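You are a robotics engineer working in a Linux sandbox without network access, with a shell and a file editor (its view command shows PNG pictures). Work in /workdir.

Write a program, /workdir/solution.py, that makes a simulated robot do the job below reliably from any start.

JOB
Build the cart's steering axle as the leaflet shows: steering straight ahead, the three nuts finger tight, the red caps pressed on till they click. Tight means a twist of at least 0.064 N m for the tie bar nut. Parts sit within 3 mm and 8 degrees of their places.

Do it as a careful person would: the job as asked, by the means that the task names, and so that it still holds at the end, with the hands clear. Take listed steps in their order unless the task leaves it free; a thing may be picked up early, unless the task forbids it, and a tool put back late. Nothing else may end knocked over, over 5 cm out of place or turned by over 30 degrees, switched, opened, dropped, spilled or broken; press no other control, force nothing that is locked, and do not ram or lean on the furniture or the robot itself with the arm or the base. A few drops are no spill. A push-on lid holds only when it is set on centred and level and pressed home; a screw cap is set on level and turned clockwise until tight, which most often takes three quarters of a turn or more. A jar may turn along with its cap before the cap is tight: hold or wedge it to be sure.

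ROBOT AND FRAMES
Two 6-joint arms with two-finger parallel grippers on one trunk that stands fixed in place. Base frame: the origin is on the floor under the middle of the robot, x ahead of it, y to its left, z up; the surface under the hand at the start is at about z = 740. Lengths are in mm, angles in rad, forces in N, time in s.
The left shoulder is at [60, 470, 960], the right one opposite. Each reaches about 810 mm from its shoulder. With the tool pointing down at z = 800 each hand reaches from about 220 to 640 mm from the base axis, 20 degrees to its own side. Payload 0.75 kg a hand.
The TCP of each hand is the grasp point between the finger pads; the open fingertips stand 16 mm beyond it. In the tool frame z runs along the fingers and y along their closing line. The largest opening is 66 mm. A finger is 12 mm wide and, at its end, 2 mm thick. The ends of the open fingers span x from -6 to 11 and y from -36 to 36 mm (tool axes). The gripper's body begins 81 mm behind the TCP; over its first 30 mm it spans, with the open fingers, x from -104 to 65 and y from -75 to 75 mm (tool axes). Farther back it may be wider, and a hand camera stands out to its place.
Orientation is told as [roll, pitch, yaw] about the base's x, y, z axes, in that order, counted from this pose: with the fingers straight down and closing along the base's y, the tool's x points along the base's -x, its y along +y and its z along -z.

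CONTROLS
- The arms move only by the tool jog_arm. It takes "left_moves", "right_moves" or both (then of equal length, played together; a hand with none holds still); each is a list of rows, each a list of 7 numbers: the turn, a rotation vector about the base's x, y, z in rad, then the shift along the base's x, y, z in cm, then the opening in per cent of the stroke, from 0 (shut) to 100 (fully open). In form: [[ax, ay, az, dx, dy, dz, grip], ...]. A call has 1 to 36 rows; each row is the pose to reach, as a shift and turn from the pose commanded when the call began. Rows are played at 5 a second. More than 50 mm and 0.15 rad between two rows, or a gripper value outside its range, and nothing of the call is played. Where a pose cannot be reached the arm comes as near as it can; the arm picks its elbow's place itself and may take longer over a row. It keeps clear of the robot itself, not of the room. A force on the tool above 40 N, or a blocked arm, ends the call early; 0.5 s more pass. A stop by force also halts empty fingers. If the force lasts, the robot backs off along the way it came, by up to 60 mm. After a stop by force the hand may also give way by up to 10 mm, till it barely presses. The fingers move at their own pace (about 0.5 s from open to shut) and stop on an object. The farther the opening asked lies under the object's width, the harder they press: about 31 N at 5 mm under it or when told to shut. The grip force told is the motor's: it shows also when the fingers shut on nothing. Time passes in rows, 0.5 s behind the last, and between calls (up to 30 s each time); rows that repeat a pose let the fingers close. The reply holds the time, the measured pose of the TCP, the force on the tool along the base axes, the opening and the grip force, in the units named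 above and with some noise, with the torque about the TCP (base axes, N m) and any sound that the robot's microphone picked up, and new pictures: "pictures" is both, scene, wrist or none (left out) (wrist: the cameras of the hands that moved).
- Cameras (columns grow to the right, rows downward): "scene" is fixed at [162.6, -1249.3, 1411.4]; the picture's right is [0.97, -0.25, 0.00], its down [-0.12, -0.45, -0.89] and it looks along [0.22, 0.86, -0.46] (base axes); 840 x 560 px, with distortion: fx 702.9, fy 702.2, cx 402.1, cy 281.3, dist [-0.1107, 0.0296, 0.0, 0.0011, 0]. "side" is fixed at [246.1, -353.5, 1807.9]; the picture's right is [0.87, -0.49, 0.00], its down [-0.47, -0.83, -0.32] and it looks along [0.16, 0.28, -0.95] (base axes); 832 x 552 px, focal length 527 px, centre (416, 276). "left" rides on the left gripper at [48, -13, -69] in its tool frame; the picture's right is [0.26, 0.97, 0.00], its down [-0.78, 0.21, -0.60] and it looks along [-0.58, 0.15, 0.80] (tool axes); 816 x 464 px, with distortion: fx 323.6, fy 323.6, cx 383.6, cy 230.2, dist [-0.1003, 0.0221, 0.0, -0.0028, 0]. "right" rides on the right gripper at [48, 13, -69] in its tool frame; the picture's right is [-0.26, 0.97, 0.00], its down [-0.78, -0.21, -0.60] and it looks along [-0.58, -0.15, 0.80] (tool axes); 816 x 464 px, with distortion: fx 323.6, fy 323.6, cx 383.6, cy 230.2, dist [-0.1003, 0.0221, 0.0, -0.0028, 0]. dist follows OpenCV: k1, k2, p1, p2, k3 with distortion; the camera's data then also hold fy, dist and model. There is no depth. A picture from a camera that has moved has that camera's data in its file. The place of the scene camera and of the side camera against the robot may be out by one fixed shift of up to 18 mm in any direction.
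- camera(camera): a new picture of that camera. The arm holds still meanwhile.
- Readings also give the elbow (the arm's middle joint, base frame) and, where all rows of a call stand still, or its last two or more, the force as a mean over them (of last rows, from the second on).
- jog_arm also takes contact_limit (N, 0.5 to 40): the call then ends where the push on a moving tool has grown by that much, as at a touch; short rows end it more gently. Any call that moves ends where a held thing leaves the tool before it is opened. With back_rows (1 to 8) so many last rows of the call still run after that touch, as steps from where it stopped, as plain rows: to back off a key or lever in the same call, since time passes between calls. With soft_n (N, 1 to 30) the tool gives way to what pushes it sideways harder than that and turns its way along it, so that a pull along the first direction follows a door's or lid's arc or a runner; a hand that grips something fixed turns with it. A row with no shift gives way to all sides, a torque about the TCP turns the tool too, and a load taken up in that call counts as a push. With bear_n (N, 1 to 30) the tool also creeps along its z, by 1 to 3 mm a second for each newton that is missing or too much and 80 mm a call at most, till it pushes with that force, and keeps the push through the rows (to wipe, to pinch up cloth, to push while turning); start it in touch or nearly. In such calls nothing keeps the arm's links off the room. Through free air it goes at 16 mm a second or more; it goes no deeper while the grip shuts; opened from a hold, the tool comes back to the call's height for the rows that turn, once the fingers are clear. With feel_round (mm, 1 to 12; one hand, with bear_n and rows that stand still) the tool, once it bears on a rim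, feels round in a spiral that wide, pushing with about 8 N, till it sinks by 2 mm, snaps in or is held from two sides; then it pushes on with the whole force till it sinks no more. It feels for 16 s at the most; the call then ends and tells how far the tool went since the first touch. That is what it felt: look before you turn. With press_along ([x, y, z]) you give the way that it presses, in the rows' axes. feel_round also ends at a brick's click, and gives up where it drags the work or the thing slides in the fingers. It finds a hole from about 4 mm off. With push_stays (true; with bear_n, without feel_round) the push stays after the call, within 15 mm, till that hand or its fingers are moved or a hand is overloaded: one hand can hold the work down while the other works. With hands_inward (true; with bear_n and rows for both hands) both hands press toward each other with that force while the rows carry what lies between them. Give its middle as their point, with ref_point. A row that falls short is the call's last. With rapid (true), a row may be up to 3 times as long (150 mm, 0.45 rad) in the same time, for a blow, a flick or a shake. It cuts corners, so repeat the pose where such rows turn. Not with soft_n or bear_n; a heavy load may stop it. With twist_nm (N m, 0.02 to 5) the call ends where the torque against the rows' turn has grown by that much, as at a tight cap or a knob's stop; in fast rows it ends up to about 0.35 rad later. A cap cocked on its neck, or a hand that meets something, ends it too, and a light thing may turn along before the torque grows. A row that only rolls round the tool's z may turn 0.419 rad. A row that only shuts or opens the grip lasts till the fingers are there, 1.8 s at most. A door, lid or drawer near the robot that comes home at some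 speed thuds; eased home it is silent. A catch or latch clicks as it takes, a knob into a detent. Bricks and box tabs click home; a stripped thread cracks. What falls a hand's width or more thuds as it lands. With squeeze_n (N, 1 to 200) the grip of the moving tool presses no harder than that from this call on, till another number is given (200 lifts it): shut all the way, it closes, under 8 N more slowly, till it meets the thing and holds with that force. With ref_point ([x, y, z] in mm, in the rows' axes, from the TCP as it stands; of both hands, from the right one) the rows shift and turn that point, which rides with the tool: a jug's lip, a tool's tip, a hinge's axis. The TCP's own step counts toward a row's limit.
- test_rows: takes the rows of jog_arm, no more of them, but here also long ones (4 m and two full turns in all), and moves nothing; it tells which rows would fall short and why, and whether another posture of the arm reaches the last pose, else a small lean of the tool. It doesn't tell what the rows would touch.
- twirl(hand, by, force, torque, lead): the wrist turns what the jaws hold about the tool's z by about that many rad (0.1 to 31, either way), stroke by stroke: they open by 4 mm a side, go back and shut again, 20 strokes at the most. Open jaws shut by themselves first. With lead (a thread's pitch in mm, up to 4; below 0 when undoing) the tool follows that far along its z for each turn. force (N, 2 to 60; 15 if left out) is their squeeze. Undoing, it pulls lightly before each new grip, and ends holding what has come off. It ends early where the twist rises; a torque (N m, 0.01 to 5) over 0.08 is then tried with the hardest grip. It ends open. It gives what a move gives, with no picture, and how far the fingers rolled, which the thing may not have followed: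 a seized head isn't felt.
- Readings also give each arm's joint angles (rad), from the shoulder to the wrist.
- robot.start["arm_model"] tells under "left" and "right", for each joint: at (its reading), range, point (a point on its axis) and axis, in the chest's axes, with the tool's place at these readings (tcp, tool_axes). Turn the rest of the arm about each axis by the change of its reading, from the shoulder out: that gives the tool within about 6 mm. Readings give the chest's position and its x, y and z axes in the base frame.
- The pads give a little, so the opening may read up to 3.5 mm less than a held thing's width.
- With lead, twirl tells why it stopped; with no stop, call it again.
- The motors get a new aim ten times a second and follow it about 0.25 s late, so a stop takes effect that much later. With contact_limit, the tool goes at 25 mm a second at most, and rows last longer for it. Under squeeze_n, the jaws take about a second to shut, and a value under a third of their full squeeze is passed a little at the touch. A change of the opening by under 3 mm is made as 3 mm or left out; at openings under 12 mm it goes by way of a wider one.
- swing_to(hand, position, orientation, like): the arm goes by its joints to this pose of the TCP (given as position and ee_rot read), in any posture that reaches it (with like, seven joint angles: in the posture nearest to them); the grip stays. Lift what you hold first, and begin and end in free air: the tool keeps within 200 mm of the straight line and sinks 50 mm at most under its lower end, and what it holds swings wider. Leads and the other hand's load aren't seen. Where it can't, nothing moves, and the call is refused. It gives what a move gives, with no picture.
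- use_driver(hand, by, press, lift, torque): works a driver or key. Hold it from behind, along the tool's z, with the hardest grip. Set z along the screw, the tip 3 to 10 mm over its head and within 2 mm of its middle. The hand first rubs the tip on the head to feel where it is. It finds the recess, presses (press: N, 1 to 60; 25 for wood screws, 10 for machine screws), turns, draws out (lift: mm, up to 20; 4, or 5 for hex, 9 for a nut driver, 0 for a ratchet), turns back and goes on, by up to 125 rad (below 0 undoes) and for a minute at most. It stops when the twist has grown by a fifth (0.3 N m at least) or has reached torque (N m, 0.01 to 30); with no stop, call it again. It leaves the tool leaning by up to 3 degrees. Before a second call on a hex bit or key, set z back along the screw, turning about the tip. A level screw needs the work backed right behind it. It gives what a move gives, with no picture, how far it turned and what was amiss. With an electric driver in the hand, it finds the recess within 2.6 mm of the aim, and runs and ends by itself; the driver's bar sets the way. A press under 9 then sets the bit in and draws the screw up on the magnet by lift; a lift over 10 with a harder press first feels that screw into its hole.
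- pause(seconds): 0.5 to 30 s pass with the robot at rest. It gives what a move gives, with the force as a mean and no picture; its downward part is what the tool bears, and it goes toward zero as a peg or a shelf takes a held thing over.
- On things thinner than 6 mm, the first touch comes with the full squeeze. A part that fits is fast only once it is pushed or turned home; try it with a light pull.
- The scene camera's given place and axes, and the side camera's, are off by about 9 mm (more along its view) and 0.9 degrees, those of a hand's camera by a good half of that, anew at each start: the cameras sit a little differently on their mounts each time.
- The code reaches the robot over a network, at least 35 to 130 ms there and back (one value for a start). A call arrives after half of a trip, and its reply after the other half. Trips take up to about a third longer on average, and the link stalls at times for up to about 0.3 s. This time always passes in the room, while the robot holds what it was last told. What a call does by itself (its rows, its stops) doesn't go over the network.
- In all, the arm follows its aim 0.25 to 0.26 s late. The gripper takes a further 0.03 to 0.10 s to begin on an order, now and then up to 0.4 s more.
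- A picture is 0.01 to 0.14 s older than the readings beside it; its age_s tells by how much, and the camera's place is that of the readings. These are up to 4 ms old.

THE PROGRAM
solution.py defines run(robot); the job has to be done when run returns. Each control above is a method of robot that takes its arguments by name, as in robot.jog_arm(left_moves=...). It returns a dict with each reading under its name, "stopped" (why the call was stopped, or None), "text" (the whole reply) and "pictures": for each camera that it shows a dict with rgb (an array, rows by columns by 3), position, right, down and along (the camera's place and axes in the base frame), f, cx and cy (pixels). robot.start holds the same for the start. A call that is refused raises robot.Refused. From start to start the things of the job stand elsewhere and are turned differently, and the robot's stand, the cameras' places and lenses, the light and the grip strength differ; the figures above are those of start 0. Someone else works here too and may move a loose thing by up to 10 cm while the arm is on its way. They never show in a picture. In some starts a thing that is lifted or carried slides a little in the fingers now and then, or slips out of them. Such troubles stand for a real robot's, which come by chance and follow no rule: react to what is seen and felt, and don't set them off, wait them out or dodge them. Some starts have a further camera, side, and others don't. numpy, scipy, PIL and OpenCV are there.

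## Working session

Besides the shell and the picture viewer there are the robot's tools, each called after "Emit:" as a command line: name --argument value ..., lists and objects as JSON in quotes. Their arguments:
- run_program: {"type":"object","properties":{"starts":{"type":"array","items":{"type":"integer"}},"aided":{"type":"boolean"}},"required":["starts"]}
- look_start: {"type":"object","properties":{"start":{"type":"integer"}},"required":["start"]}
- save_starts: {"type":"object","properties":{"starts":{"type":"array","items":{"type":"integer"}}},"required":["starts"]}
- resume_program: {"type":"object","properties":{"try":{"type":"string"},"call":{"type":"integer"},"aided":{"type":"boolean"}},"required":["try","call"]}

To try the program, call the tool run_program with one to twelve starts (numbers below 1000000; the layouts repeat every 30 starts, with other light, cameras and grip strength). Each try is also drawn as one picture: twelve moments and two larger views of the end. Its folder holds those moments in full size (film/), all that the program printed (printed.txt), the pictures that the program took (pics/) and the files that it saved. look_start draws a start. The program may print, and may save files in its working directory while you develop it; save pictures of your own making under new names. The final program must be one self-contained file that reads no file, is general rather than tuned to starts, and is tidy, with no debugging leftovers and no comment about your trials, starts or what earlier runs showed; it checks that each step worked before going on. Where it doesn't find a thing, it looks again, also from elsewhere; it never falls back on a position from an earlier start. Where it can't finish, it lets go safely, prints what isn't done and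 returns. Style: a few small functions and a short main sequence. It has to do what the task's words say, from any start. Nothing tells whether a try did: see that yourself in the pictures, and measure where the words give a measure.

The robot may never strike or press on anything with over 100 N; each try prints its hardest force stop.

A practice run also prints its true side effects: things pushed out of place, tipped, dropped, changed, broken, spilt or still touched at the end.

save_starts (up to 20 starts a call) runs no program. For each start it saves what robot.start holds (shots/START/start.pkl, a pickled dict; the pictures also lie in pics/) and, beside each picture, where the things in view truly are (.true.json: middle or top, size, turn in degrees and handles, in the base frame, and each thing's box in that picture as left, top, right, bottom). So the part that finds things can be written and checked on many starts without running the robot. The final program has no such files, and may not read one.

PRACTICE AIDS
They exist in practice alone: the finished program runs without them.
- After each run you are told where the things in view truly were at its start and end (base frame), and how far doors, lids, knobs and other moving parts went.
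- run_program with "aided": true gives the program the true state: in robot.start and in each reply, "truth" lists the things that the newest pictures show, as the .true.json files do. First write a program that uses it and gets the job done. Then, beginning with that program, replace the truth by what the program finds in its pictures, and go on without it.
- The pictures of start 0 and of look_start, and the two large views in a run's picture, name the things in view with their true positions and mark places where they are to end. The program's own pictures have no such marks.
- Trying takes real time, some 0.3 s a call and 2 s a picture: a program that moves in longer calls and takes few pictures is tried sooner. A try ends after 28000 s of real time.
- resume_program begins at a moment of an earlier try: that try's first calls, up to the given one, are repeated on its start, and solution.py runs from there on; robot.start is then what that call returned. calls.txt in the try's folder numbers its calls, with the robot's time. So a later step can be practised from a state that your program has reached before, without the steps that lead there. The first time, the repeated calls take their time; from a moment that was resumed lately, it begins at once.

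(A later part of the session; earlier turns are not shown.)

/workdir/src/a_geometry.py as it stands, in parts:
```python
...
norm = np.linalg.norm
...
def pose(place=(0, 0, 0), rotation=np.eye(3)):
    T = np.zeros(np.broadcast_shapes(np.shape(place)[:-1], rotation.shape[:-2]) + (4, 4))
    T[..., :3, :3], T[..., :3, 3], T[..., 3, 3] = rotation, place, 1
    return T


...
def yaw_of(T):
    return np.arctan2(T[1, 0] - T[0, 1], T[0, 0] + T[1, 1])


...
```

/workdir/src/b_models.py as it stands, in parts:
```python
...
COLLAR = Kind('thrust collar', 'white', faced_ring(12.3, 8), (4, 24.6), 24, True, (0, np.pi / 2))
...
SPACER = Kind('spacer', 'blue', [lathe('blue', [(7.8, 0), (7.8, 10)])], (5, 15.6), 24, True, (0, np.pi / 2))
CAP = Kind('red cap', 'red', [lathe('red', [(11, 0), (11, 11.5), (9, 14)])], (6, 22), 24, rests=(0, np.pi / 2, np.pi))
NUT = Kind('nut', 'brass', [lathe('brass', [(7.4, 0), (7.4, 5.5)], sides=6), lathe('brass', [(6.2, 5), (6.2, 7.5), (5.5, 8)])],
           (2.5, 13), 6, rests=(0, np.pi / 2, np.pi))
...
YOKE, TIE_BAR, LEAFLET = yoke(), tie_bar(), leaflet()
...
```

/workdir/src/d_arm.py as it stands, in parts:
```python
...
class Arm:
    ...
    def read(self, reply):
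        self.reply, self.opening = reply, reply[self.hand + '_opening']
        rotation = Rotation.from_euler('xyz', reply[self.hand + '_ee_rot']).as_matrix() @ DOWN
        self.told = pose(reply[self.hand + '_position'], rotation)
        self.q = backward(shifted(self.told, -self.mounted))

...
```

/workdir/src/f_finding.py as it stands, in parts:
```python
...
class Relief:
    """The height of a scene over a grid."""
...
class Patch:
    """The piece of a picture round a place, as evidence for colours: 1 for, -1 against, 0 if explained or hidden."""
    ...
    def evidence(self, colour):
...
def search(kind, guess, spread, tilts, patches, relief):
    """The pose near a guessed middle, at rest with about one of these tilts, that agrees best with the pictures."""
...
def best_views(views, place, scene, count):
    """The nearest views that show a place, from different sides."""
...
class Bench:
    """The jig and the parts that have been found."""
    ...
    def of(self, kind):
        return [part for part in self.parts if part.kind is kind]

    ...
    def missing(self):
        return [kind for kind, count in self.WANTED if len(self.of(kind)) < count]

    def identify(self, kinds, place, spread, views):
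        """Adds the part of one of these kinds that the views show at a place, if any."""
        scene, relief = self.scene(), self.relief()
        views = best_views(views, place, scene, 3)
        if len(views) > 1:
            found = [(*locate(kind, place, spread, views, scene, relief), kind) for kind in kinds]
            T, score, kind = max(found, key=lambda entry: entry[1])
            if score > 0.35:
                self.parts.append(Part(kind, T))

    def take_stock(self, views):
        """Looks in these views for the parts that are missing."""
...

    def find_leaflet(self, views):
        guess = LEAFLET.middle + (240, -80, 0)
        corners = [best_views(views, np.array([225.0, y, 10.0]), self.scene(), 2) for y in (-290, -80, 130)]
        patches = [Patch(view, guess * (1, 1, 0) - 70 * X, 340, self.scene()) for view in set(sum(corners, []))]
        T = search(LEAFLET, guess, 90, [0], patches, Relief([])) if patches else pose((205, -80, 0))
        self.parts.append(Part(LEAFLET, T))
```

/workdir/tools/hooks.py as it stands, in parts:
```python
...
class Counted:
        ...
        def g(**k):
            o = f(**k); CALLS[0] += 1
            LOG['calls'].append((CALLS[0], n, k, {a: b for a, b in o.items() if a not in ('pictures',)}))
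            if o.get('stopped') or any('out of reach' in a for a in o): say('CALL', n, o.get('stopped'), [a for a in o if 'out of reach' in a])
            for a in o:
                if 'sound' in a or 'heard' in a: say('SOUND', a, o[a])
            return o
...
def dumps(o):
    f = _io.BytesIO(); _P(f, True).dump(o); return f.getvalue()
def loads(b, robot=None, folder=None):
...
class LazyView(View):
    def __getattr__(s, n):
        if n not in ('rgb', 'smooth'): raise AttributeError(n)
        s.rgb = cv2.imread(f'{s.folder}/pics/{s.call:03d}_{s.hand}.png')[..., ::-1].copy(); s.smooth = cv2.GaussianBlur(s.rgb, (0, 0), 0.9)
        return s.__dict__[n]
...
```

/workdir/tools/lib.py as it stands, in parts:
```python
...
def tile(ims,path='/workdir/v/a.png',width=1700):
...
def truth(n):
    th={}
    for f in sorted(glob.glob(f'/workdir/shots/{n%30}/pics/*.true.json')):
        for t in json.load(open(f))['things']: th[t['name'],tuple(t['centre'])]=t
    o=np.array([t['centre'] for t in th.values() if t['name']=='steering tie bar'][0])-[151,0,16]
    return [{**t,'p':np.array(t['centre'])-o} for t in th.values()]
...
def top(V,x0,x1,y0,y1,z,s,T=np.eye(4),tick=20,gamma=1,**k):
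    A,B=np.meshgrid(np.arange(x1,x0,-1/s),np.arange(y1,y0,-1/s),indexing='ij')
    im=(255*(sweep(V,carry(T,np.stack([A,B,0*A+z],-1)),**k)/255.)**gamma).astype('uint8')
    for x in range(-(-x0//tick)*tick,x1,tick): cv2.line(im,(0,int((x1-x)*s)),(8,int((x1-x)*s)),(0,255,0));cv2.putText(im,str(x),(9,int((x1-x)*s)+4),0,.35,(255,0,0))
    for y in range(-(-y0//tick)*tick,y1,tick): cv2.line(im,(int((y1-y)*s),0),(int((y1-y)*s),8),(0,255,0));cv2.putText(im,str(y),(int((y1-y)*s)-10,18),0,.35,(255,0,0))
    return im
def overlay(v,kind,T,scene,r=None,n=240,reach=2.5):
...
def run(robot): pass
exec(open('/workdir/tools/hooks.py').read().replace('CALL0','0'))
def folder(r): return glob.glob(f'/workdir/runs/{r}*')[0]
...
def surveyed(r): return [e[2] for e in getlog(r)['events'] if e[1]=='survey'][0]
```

```bash
cd /workdir
cat > /tmp/s2.py <<'E'
exec(open('/workdir/tools/lib.py').read())
ims=[]
for r in sys.argv[1:]:
    V=surveyed('008_start'+r);ims.append(top(V,-190,290,-600,600,0,1.4,n=5,tick=100))
tile(ims)
E
python3 /tmp/s2.py 4 7 23; ls runs/008_start0
```

```text
calls.txt
film
film.png
log.pkl
pics
printed.txt
solution.py
state_0034.pkl[ WARN:0@1.806] global loadsave.cpp:275 findDecoder imread_('/workdir/runs/008_start4/pics/025_left.png'): can't open/read file: check file path/integrity
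Traceback (most recent call last):
  File "/tmp/s2.py", line 4, in <module>
    V=surveyed('008_start'+r);ims.append(top(V,-190,290,-600,600,0,1.4,n=5,tick=100))
                                         ~~~^^^^^^^^^^^^^^^^^^^^^^^^^^^^^^^^^^^^^^^^
  File "<string>", line 63, in top
  File "<string>", line 52, in sweep
  File "/workdir/src/c_view.py", line 37, in inside
    return ((pixels >= margin) & (pixels <= np.array(self.rgb.shape[1::-1]) - 1 - margin)).all(-1)
                                                     ^^^^^^^^
  File "<string>", line 56, in __getattr__
TypeError: 'NoneType' object is not subscriptable
```

View /workdir/v/a.png

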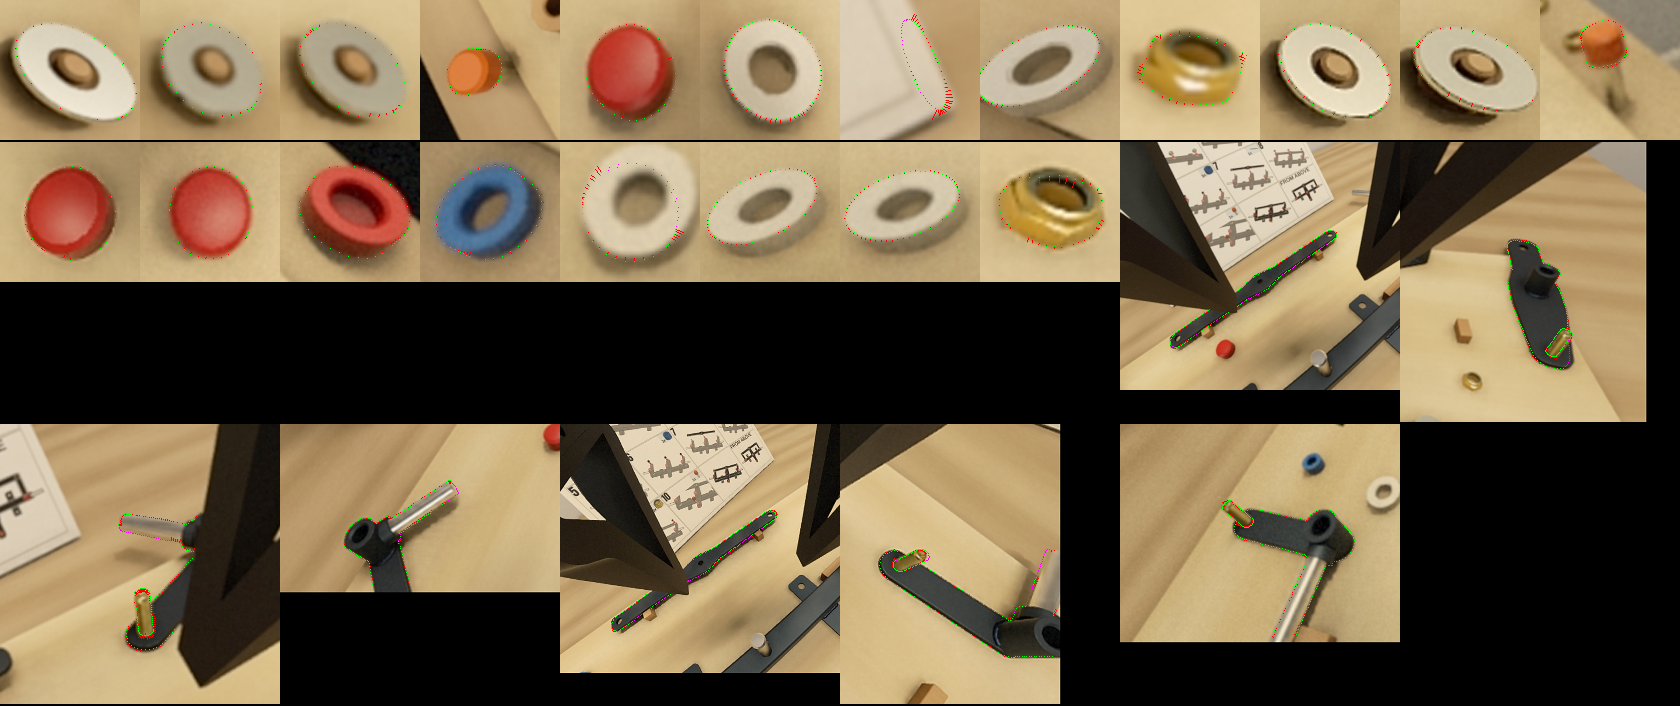

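```bash
cd /workdir && for r in 0 4 7; do ls runs/008_start$r/pics/*.png | xargs -n1 basename | tr '\n' ' '; echo; done; ls runs/006_start0/pics/*.png | wc -l
```

```text
000_left.png 000_right.png 000_scene.png 000_side.png 002_right.png 003_right.png 005_right.png 006_right.png 008_right.png 009_right.png 011_right.png 012_right.png 013_right.png 015_right.png 016_right.png 017_right.png 019_right.png 020_right.png 023_left.png 025_left.png 027_left.png 028_left.png 032_left.png 033_left.png 034_left.png 036_left.png 037_left.png 039_left.png 041_left.png 042_left.png 044_left.png 045_left.png 047_left.png 048_left.png 
000_left.png 000_right.png 000_scene.png 000_side.png 002_right.png 004_right.png 005_right.png 007_right.png 008_right.png 010_right.png 011_right.png 013_right.png 014_right.png 016_right.png 017_right.png 018_right.png 020_right.png 021_right.png 024_left.png 026_left.png 027_left.png 029_left.png 032_left.png 033_left.png 034_left.png 036_left.png 037_left.png 039_left.png 040_left.png 042_left.png 043_left.png 044_left.png 046_left.png 047_left.png 
000_left.png 000_right.png 000_scene.png 000_side.png 002_right.png 003_right.png 005_right.png 006_right.png 007_right.png 011_right.png 012_right.png 014_right.png 015_right.png 017_right.png 018_right.png 020_right.png 021_right.png 022_right.png 024_right.png 025_right.png 028_left.png 030_left.png 031_left.png 033_left.png 036_left.png 037_left.png 038_left.png 040_left.png 041_left.png 043_left.png 044_left.png 046_left.png 047_left.png 048_left.png 050_left.png 051_left.png 
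108
```

```bash
cd /workdir && python3 - <<'E'
s=open('tools/hooks.py').read()
s=s.replace("cv2.imread(f'{s.folder}/pics/{s.call:03d}_{s.hand}.png')","cv2.imread(picfile(s.folder, s.call, s.hand))")
open('tools/hooks.py','w').write(s)
s=open('tools/lib.py').read()
s+='''_PF={}
def picfile(f,call,hand):
    if f not in _PF:
        L=loads(open(f+'/log.pkl','rb').read(),None,f);cs=[c[0] for c in L['calls'] if c[1]=='camera' or 'pictures' in c[2]]
        fs=[p for p in sorted(glob.glob(f+'/pics/*.png'),key=lambda p:int(os.path.basename(p).split('_')[0])) if 'left' in p or 'right' in p]
        _PF[f]=dict(zip(cs[::-1],fs[::-1]))
    return _PF[f].get(call,f+f'/pics/000_{hand}.png')
'''
open('tools/lib.py','w').write(s)
E
python3 /tmp/s2.py 4 7 23
```

```text
(no output)
```

View /workdir/v/a.png

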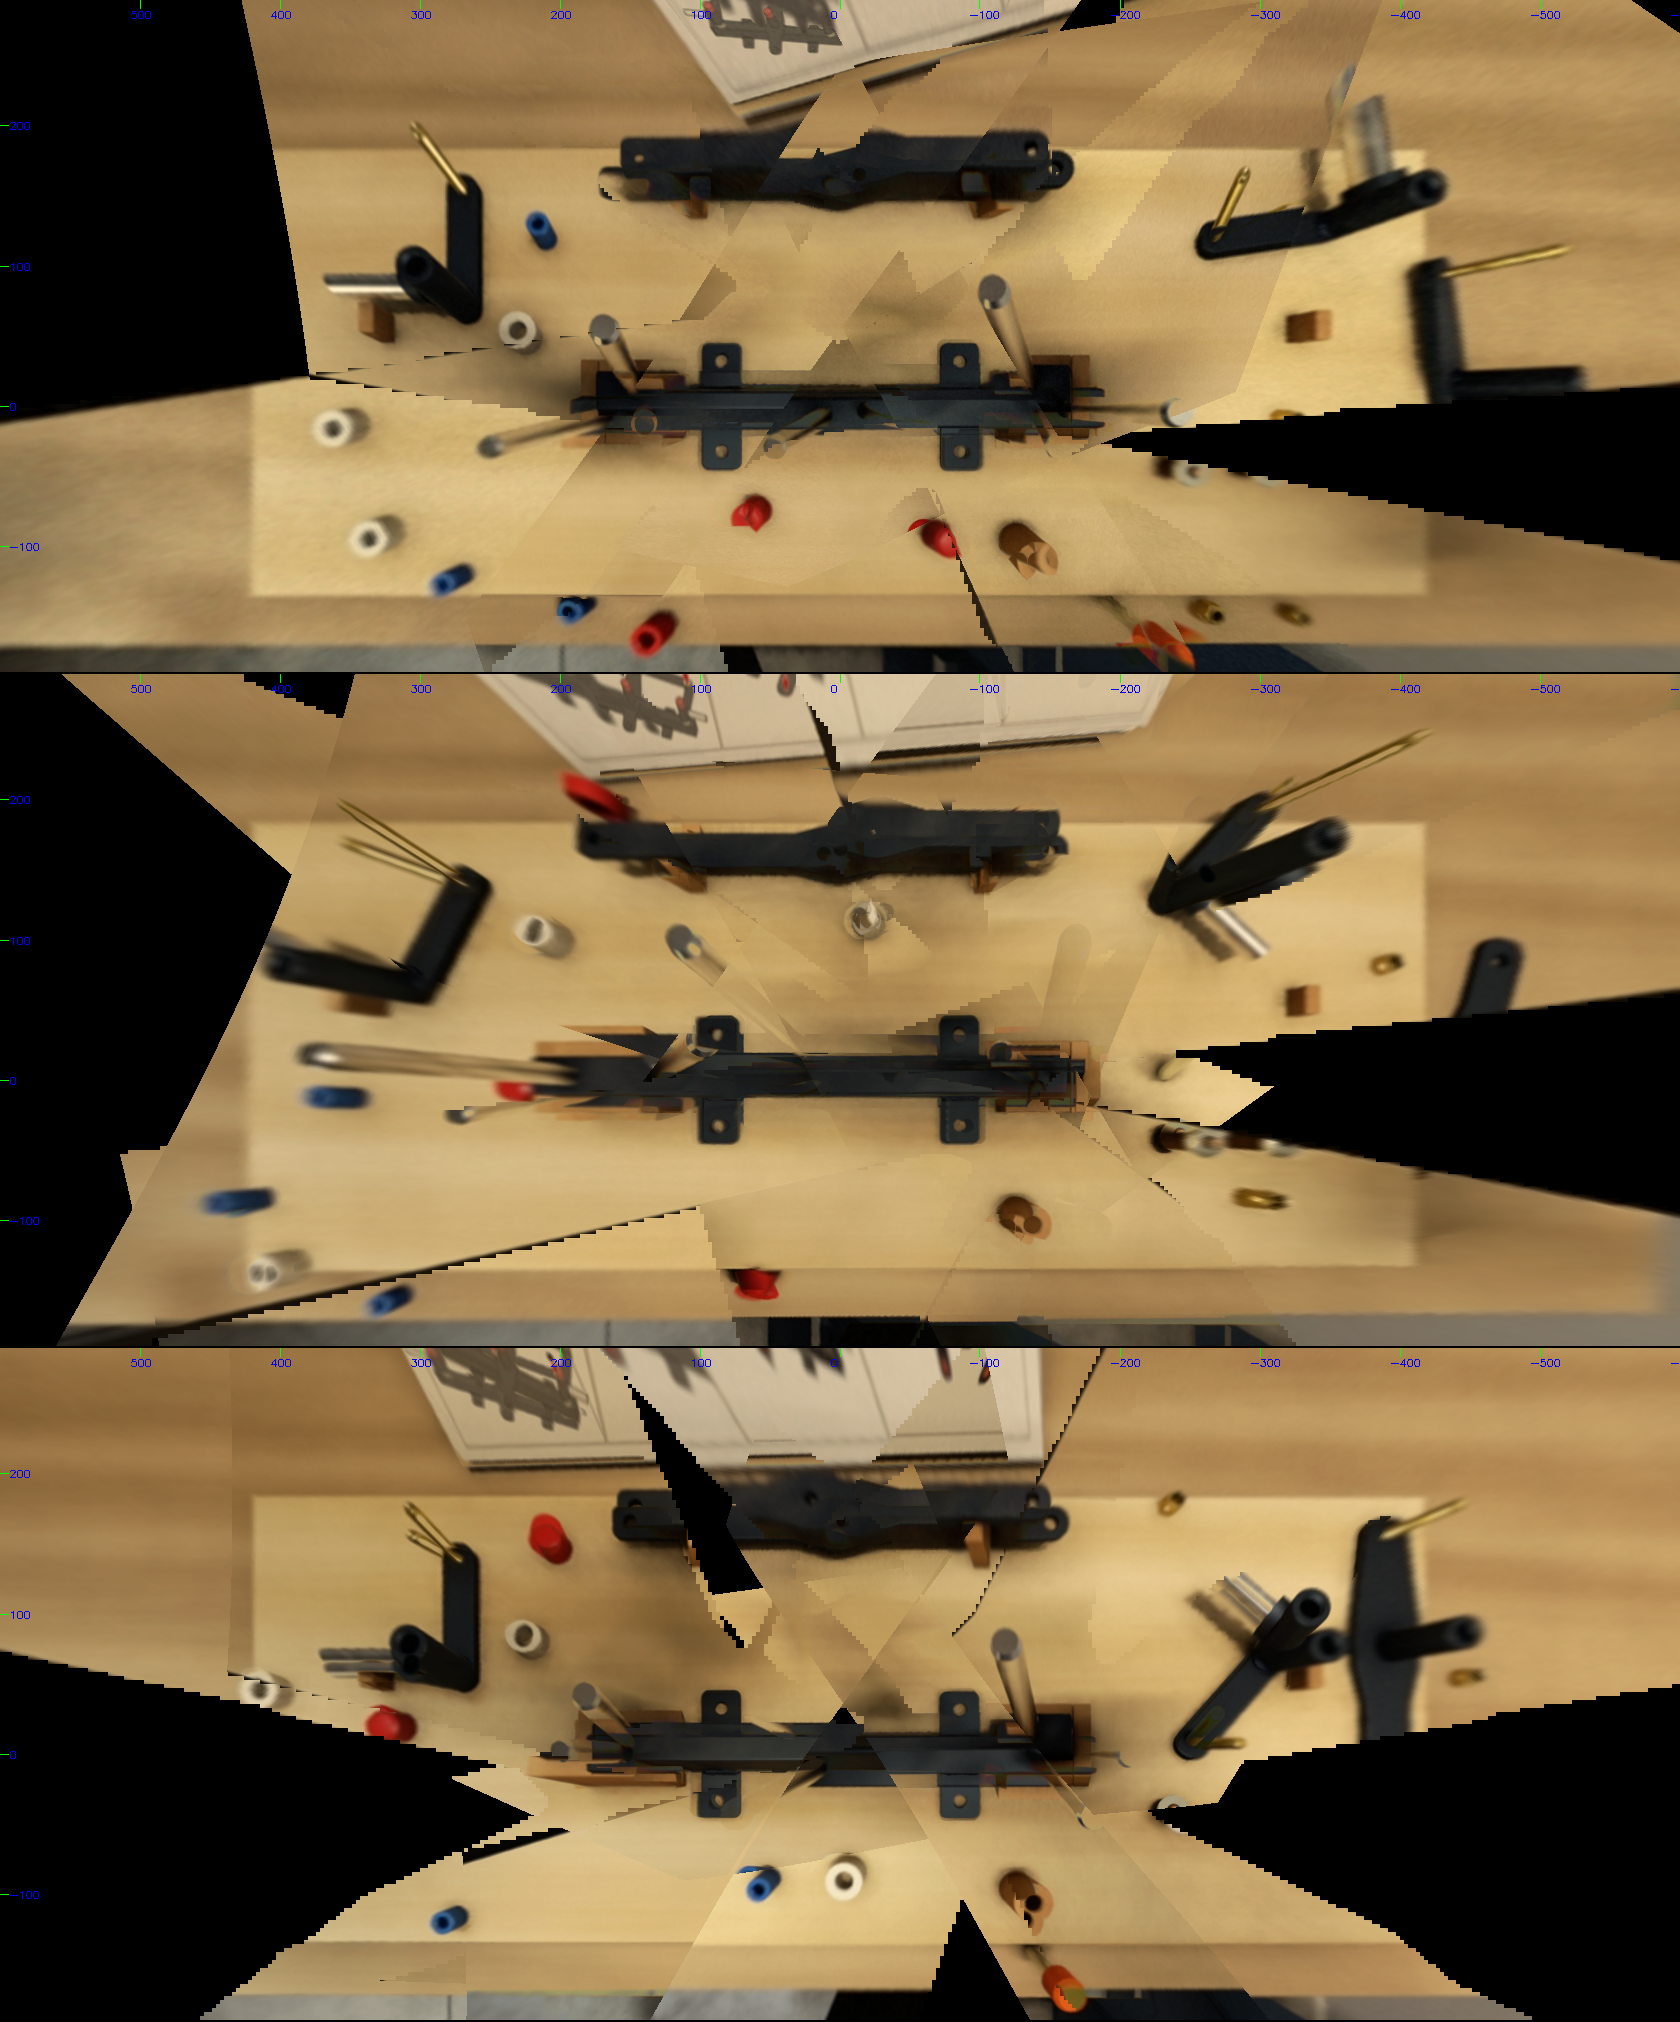

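```bash
cd /workdir && python3 - <<'E'
s=open('src/f_finding.py').read()
s=s[:s.index("    def find_leaflet")]+'''    def find_leaflet(self):
        guess, scene = LEAFLET.middle + (240, -30, 0), self.scene()[:1]
        views = [best_views(self.views, np.array([225.0, y, 10.0]), scene, 2) for y in (-300, -150, 0, 150, 250)]
        patches = [Patch(view, guess * (1, 1, 0) - 70 * X, 400, scene) for view in dict.fromkeys(sum(views, []))]
        self.of(LEAFLET)[0].pose = search(LEAFLET, guess, 130, [0], patches, Relief([]))
'''
s=s.replace("if score > 0.35:","if score > 0.15:")
open('src/f_finding.py','w').write(s)
E
cat > /tmp/s1.py <<'E'
exec(open('/workdir/tools/lib.py').read())
ims=[];_loc=locate
def locate(kind,g,*a):
    T,s=_loc(kind,g,*a)
    if -.2<s<.2: print('   no',kind.name,g.round(),round(s,2))
    SC[T.tobytes()]=s;return T,s
SC={}
for run in sys.argv[2:]:
    V=surveyed('008_start'+run);B=Bench([]);B.views=V;t=time.time();B.find_leaflet();B.take_stock(V);tr=truth(int(run));print(run,round(time.time()-t),[k.name for k in B.missing()])
    for p in B.parts:
        n=min(tr,key=lambda t:norm(t['p']-p.middle));print(' ',p.kind.name,(p.pose[:3,3] if p.kind is LEAFLET else p.middle).round(1),round(np.degrees(p.tilt)),round(SC.get(p.pose.tobytes(),0),2),'|',*((n['name'][-8:],(p.middle-n['p']).round(),n['tilt']) if norm(n['p']-p.middle)<20 else ()),round(np.degrees(yaw_of(p.pose))))
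        if p.kind is not LEAFLET:
            for v in best_views(V,p.middle,B.scene(p),1): ims.append(overlay(v,p.kind,p.pose,B.scene(p),n=130 if p.kind.turns>1 else 260))
    open(f'/workdir/v/bench{run}.pkl','wb').write(dumps(B.parts))
tile(sorted(ims,key=len),'/workdir/v/'+sys.argv[1]+'.png')
E
export OMP_NUM_THREADS=1 OPENBLAS_NUM_THREADS=1; (python3 /tmp/s1.py a 0 4 > /tmp/a.txt 2>&1 &  python3 /tmp/s1.py b 7 15 > /tmp/b.txt 2>&1; wait); cat /tmp/a.txt /tmp/b.txt
```

```text
   no yoke [144. 304.   5.] -0.08
   no red cap [102.  82.   5.] 0.16
   no nut [ -18. -176.   22.] -0.1
   no nut [   6. -320.    5.] -0.03
0 20 ['nut']
  leaflet [264.3 -47.2   1.4] 0 0 | 2
  tie bar [152.7   0.4  15.7] 0 0.68 |  tie bar [ 2.  0. -0.] 0 180
  washer [ -42.8 -232.5    8.3] 0 0.65 | r washer [ 2. -0. -2.] 0 -80
  washer [ -43.  -284.5    8.5] 0 0.82 | r washer [ 2. -1. -2.] 0 9
  washer [ -42.9 -336.2    8.2] 0 0.66 | r washer [ 2. -0. -2.] 0 -44
  yoke [ 124.3 -406.5   15.9] 0 0.56 | ing yoke [ 3. -0. -0.] 0 -9
  left knuckle [123.8 290.5  16. ] 0 0.48 |  knuckle [ 1.  1. -0.] 0 144
  right knuckle [ 173.  -250.1   16. ] 0 0.57 |  knuckle [2. 1. 0.] 0 113
  drawbar pin [-142.3 -127.     9.7] 0 0.74 | wbar pin [ 2. -0. -0.] 0 52
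  red cap [99.  86.   6.8] 0 0.16 | gpin cap [ 2.  0. -0.] 0 108
  red cap [ 74.8 171.1   6.7] 0 0.33 | 98
  red cap [ -0.9 296.1   6.7] 0 0.35 | 156
  spacer [-67.  177.    5.1] 0 0.43 | k spacer [ 2. -0.  0.] 0 -77
  spacer [-35.8 311.6   8.5] 38 0.36 | k spacer [ 2. -0.  3.] 0 3
  spacer [  5.2 433.7  -4.4] 90 0.52 | k spacer [ 2. -0. -0.] 90 3
  thrust collar [-31.  219.9   4. ] 0 0.76 | t collar [ 2. -0. -0.] 0 -54
  thrust collar [-124.2  302.3    4.3] 4 0.82 | t collar [ 2. -1.  0.] 0 7
  thrust collar [-113.2  371.5    3.9] 0 0.83 | t collar [ 2. -1. -0.] 0 135
   no yoke [ 96. 268.   5.] 0.12
   no yoke [144. -14.   5.] -0.12
   no thrust collar [228.  82.  -7.] 0.15
   no nut [  -6. -314.    5.] 0.19
   no nut [-156. -338.   -7.] -0.06
4 20 ['nut']
  leaflet [ 283.1 -118.9    1.4] 0 0 | 16
  tie bar [152.9   0.5  16. ] 0 0.65 |  tie bar [2. 1. 0.] 0 -180
  washer [ -43.  -232.1    8.4] 0 0.74 | r washer [ 2. -0. -2.] 0 -87
  washer [ -43.2 -284.5    8.8] 5 0.76 | r washer [ 2. -1. -1.] 0 -158
  washer [ -42.8 -336.2    8.2] 0 0.68 | r washer [ 2. -0. -2.] 0 -49
  yoke [  16.7 -441.2   12.3] 11 0.81 | ing yoke [6. 1. 1.] 13 13
  left knuckle [109.4 293.2  16.2] 0 0.51 |  knuckle [ 3. -1.  0.] 0 -1
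  right knuckle [ 148.6 -299.8   15.9] 0 0.6 |  knuckle [ 2.  1. -0.] 0 99
  drawbar pin [-145.3 -197.9   10.1] 0 0.67 | wbar pin [2. 0. 0.] 0 164
  red cap [-74.3  58.9   6.7] 0 0.43 | 143
  red cap [-91.2 -67.9   6.9] 0 0.44 | 32
  red cap [-165.3  136.6   -5.2] 180 0.24 | gpin cap [ 2. -0. -0.] 180 0
  spacer [119.1 210.3   5.3] 0 0.4 | k spacer [2. 0. 0.] 0 45
  spacer [-149.1  195.    -7.2] 0 0.4 | k spacer [ 2.  0. -0.] 0 153
  spacer [-119.1  265.1    7.7] 90 0.27 | k spacer [ 2. -3.  3.] 0 68
  thrust collar [ 49.3 225.4   3.4] 4 0.6 | t collar [ 2.  0. -1.] 0 35
  thrust collar [-13.4 346.8   4.2] 0 0.77 | t collar [ 2. -0.  0.] 0 111
  thrust collar [-89.4 322.1   4. ] 0 0.77 | t collar [2. 0. 0.] 0 -113
  nut [  -9.5 -313.3    2.5] 146 0.19 | -87
  nut [-153.3 -275.4   -7.9] 180 0.22 |  bar nut [ 2. -0.  0.] 180 -77
   no yoke [ 144. -248.    5.] -0.09
   no yoke [ 90. 280.   5.] 0.01
   no yoke [144.  10.   5.] 0.0
   no red cap [210. 172.  -7.] 0.17
   no thrust collar [240. 196.  -7.] 0.0
   no nut [ -84. -290.    5.] -0.19
7 22 ['nut']
  leaflet [247.6 -17.7   1.4] 0 0 | 5
  tie bar [150.6   1.7  17.1] 7 0.67 |  tie bar [-0.  2.  1.] 0 -180
  washer [ -42.9 -232.4    8.3] 0 0.67 | r washer [ 2. -0. -2.] 0 4
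  washer [ -43.  -284.3    8.3] 0 0.67 | r washer [ 2. -0. -2.] 0 -48
  washer [ -42.9 -336.7    8.2] 0 0.58 | r washer [ 2. -1. -2.] 0 -53
  yoke [  16.8 -467.4    4.1] 0 0.73 | ing yoke [2. 1. 0.] 0 163
  right knuckle [ 137.8 -277.5   15.5] 0 0.54 |  knuckle [ 3. -1. -1.] 0 -44
  left knuckle [111.5 300.9  16.9] 0 0.49 |  knuckle [ 3. -0.  1.] 0 -27
  drawbar pin [   4.2 -230.3   21.9] 0 0.75 | wbar pin [ 2. -0. -0.] 0 130
  red cap [ -5.4 204.9   7.1] 0 0.46 | 91
  red cap [202.  174.7  -0.5] 63 0.17 | gpin cap [2. 1. 1.] 87 158
  red cap [-145.4   60.2   -0.3] 132 0.42 | -151
  spacer [-12.9 340.5   5.2] 0 0.35 | k spacer [1. 0. 0.] 0 -156
  spacer [-161.7  332.1   -7.2] 0 0.43 | k spacer [ 2.  0. -0.] 180 -115
  spacer [-83.7 407.4   4.9] 0 0.5 | k spacer [ 1.  0. -0.] 0 -40
  thrust collar [112.1 -20.    3.8] 5 0.47 | t collar [ 2. -0. -0.] 0 -45
  thrust collar [ 99.4 201.4   3.9] 0 0.57 | t collar [ 2.  0. -0.] 0 -62
  thrust collar [-131.2  385.9    5.5] 6 0.78 | t collar [ 2. -0.  1.] 0 -91
   no yoke [126. 304.   5.] 0.17
   no left knuckle [102. 274.   5.] 0.01
   no right knuckle [102. 274.   5.] 0.0
   no nut [ 96. 262.   5.] 0.06
   no nut [  12. -302.    5.] 0.04
15 20 ['nut']
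  leaflet [295.9   6.8   1.4] 0 0 | 1
  tie bar [153.   -0.7  15.7] 0 0.79 |  tie bar [ 2. -1. -0.] 0 180
  washer [ -43.  -232.     8.3] 0 0.62 | r washer [ 2.  0. -2.] 0 152
  washer [ -43.6 -284.4    8.2] 0 0.68 | r washer [ 1. -0. -2.] 0 16
  washer [ -43.2 -335.8    8.3] 0 0.79 | r washer [ 2.  0. -2.] 0 -59
  yoke [ 65.8 302.7  26.2] 30 0.17 | -160
  right knuckle [ 170.  -293.1   18.9] 27 0.43 |  knuckle [ 1. -0.  2.] 28 -165
  left knuckle [ -55.4 -512.7    4. ] 0 0.45 | -139
  drawbar pin [  74.6 -183.7   21.9] 0 0.75 | wbar pin [ 2.  0. -0.] 0 -74
  red cap [-76.3 245.1   6.9] 0 0.43 | 170
  red cap [-123.2  178.1    6.7] 0 0.46 | gpin cap [ 2.  0. -0.] 0 66
  red cap [-133.3   14.3    6.7] 0 0.23 | -139
  spacer [ 74.  170.2   5. ] 0 0.22 | k spacer [2. 0. 0.] 0 153
  spacer [ 17.  317.    5.1] 0 0.34 | k spacer [2. 0. 0.] 0 118
  spacer [-17.1 416.2   5. ] 0 0.5 | k spacer [2. 0. 0.] 0 128
  thrust collar [100.9 106.    3.9] 4 0.78 | t collar [ 2.  0. -0.] 0 150
  thrust collar [-11.2 235.    3.8] 0 0.8 | t collar [ 2. -0. -0.] 0 -127
  thrust collar [ 64.1 375.1   4. ] 0 0.81 | t collar [ 2.  0. -0.] 0 37
  nut [  55.9 -290.8    4.1] 180 0.32 | -166
```

```bash
cd /workdir && cat > /tmp/s3.py <<'E'
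exec(open('/workdir/tools/lib.py').read())
ims=[]
for run in ['0','4','7','15']:
    V=surveyed('008_start'+run);B=Bench([]);B.parts=loads(open(f'/workdir/v/bench{run}.pkl','rb').read())
    items=[(p.kind,p.middle,p) for p in B.of(CAP)[::2]+B.of(SPACER)[:2]]+[(NUT,t['p']+(2,0,0),None) for t in truth(int(run)) if 'nut' in t['name']]
    B.parts=[p for p in B.parts if p.kind is not NUT]
    for kind,m,p in items:
        for v in best_views(V,m,B.scene(p),3 if kind is NUT else 1):
            P=Patch(v,m,20,B.scene(p));im=P.channels.transpose(1,2,0).clip(0,255).astype('uint8')[...,::-1]
            ev=np.repeat(((P.evidence(kind.colour)+1)*127).astype('uint8')[...,None],3,2);ims.append(cv2.resize(np.hstack([im,ev]),None,fx=1.2,fy=1.2))
            if kind is not COLLAR: print(run,kind.name,round(P.distance),P.channels[:,50,30:71:8].T.round().astype(int).tolist())
tile(ims)
E
python3 /tmp/s3.py
```

```text
0 red cap 251 [[163, 37, 25], [163, 45, 32], [161, 46, 32], [157, 42, 30], [147, 31, 21], [109, 16, 8]]
0 red cap 218 [[67, 7, 3], [108, 19, 13], [137, 34, 27], [142, 31, 27], [143, 21, 14], [148, 19, 11]]
0 spacer 150 [[69, 75, 94], [22, 32, 54], [18, 15, 8], [62, 47, 27], [28, 48, 79], [40, 40, 43]]
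0 spacer 274 [[111, 111, 111], [28, 52, 84], [15, 12, 12], [39, 33, 28], [54, 83, 120], [88, 81, 73]]
0 nut 286 [[155, 119, 71], [66, 46, 16], [105, 76, 41], [159, 133, 83], [153, 119, 61], [137, 99, 54]]
0 nut 348 [[155, 122, 74], [78, 60, 26], [59, 34, 8], [137, 115, 77], [155, 124, 70], [135, 101, 57]]
0 nut 451 [[167, 136, 85], [81, 58, 21], [135, 103, 48], [134, 96, 42], [118, 80, 29], [171, 135, 84]]
4 red cap 230 [[186, 42, 32], [192, 65, 51], [200, 95, 78], [199, 99, 81], [145, 27, 19], [81, 16, 5]]
4 red cap 244 [[93, 11, 9], [67, 27, 23], [126, 69, 57], [153, 91, 75], [201, 96, 78], [105, 36, 27]]
4 spacer 238 [[132, 113, 86], [35, 59, 86], [47, 75, 108], [37, 67, 100], [23, 43, 65], [91, 74, 50]]
4 spacer 249 [[75, 66, 58], [70, 99, 136], [88, 71, 56], [99, 77, 50], [25, 37, 58], [68, 91, 122]]
4 nut 282 [[157, 128, 67], [80, 56, 16], [41, 26, 8], [194, 165, 87], [134, 101, 44], [105, 79, 48]]
4 nut 341 [[142, 115, 68], [63, 47, 16], [124, 99, 42], [92, 58, 8], [78, 47, 7], [109, 83, 48]]
4 nut 500 [[162, 128, 76], [95, 72, 32], [93, 71, 30], [176, 143, 83], [101, 66, 22], [135, 102, 58]]
7 red cap 256 [[89, 11, 7], [110, 23, 18], [114, 29, 22], [120, 35, 29], [121, 33, 28], [118, 23, 18]]
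7 red cap 210 [[180, 52, 38], [150, 33, 23], [117, 15, 8], [89, 12, 5], [70, 9, 3], [53, 9, 4]]
7 spacer 220 [[59, 55, 50], [49, 81, 114], [68, 65, 59], [84, 66, 42], [17, 23, 39], [36, 71, 108]]
7 spacer 254 [[22, 22, 25], [23, 44, 69], [21, 37, 61], [10, 7, 7], [2, 7, 19], [34, 62, 97]]
7 nut 274 [[146, 113, 55], [190, 161, 88], [125, 101, 62], [106, 80, 43], [99, 82, 45], [189, 158, 100]]
7 nut 290 [[189, 159, 104], [71, 53, 20], [94, 67, 28], [184, 153, 89], [156, 115, 41], [167, 132, 78]]
7 nut 290 [[112, 81, 38], [132, 102, 40], [120, 99, 54], [65, 44, 15], [78, 61, 30], [168, 139, 86]]
15 red cap 207 [[161, 36, 21], [185, 62, 48], [188, 66, 52], [177, 42, 31], [175, 31, 21], [170, 25, 16]]
15 red cap 265 [[117, 16, 5], [180, 49, 37], [205, 58, 45], [206, 49, 37], [203, 36, 25], [201, 38, 25]]
15 spacer 227 [[104, 88, 71], [47, 63, 85], [46, 72, 105], [19, 41, 72], [29, 60, 98], [72, 84, 99]]
15 spacer 236 [[88, 83, 79], [47, 76, 111], [77, 59, 37], [101, 78, 49], [46, 57, 77], [62, 77, 96]]
15 nut 242 [[179, 147, 88], [66, 48, 21], [105, 79, 44], [113, 89, 46], [185, 148, 73], [163, 127, 76]]
15 nut 253 [[134, 104, 60], [100, 75, 27], [95, 73, 42], [87, 65, 37], [88, 69, 30], [139, 107, 59]]
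15 nut 269 [[165, 130, 72], [178, 142, 65], [116, 92, 55], [96, 75, 44], [115, 91, 40], [180, 147, 92]]
```

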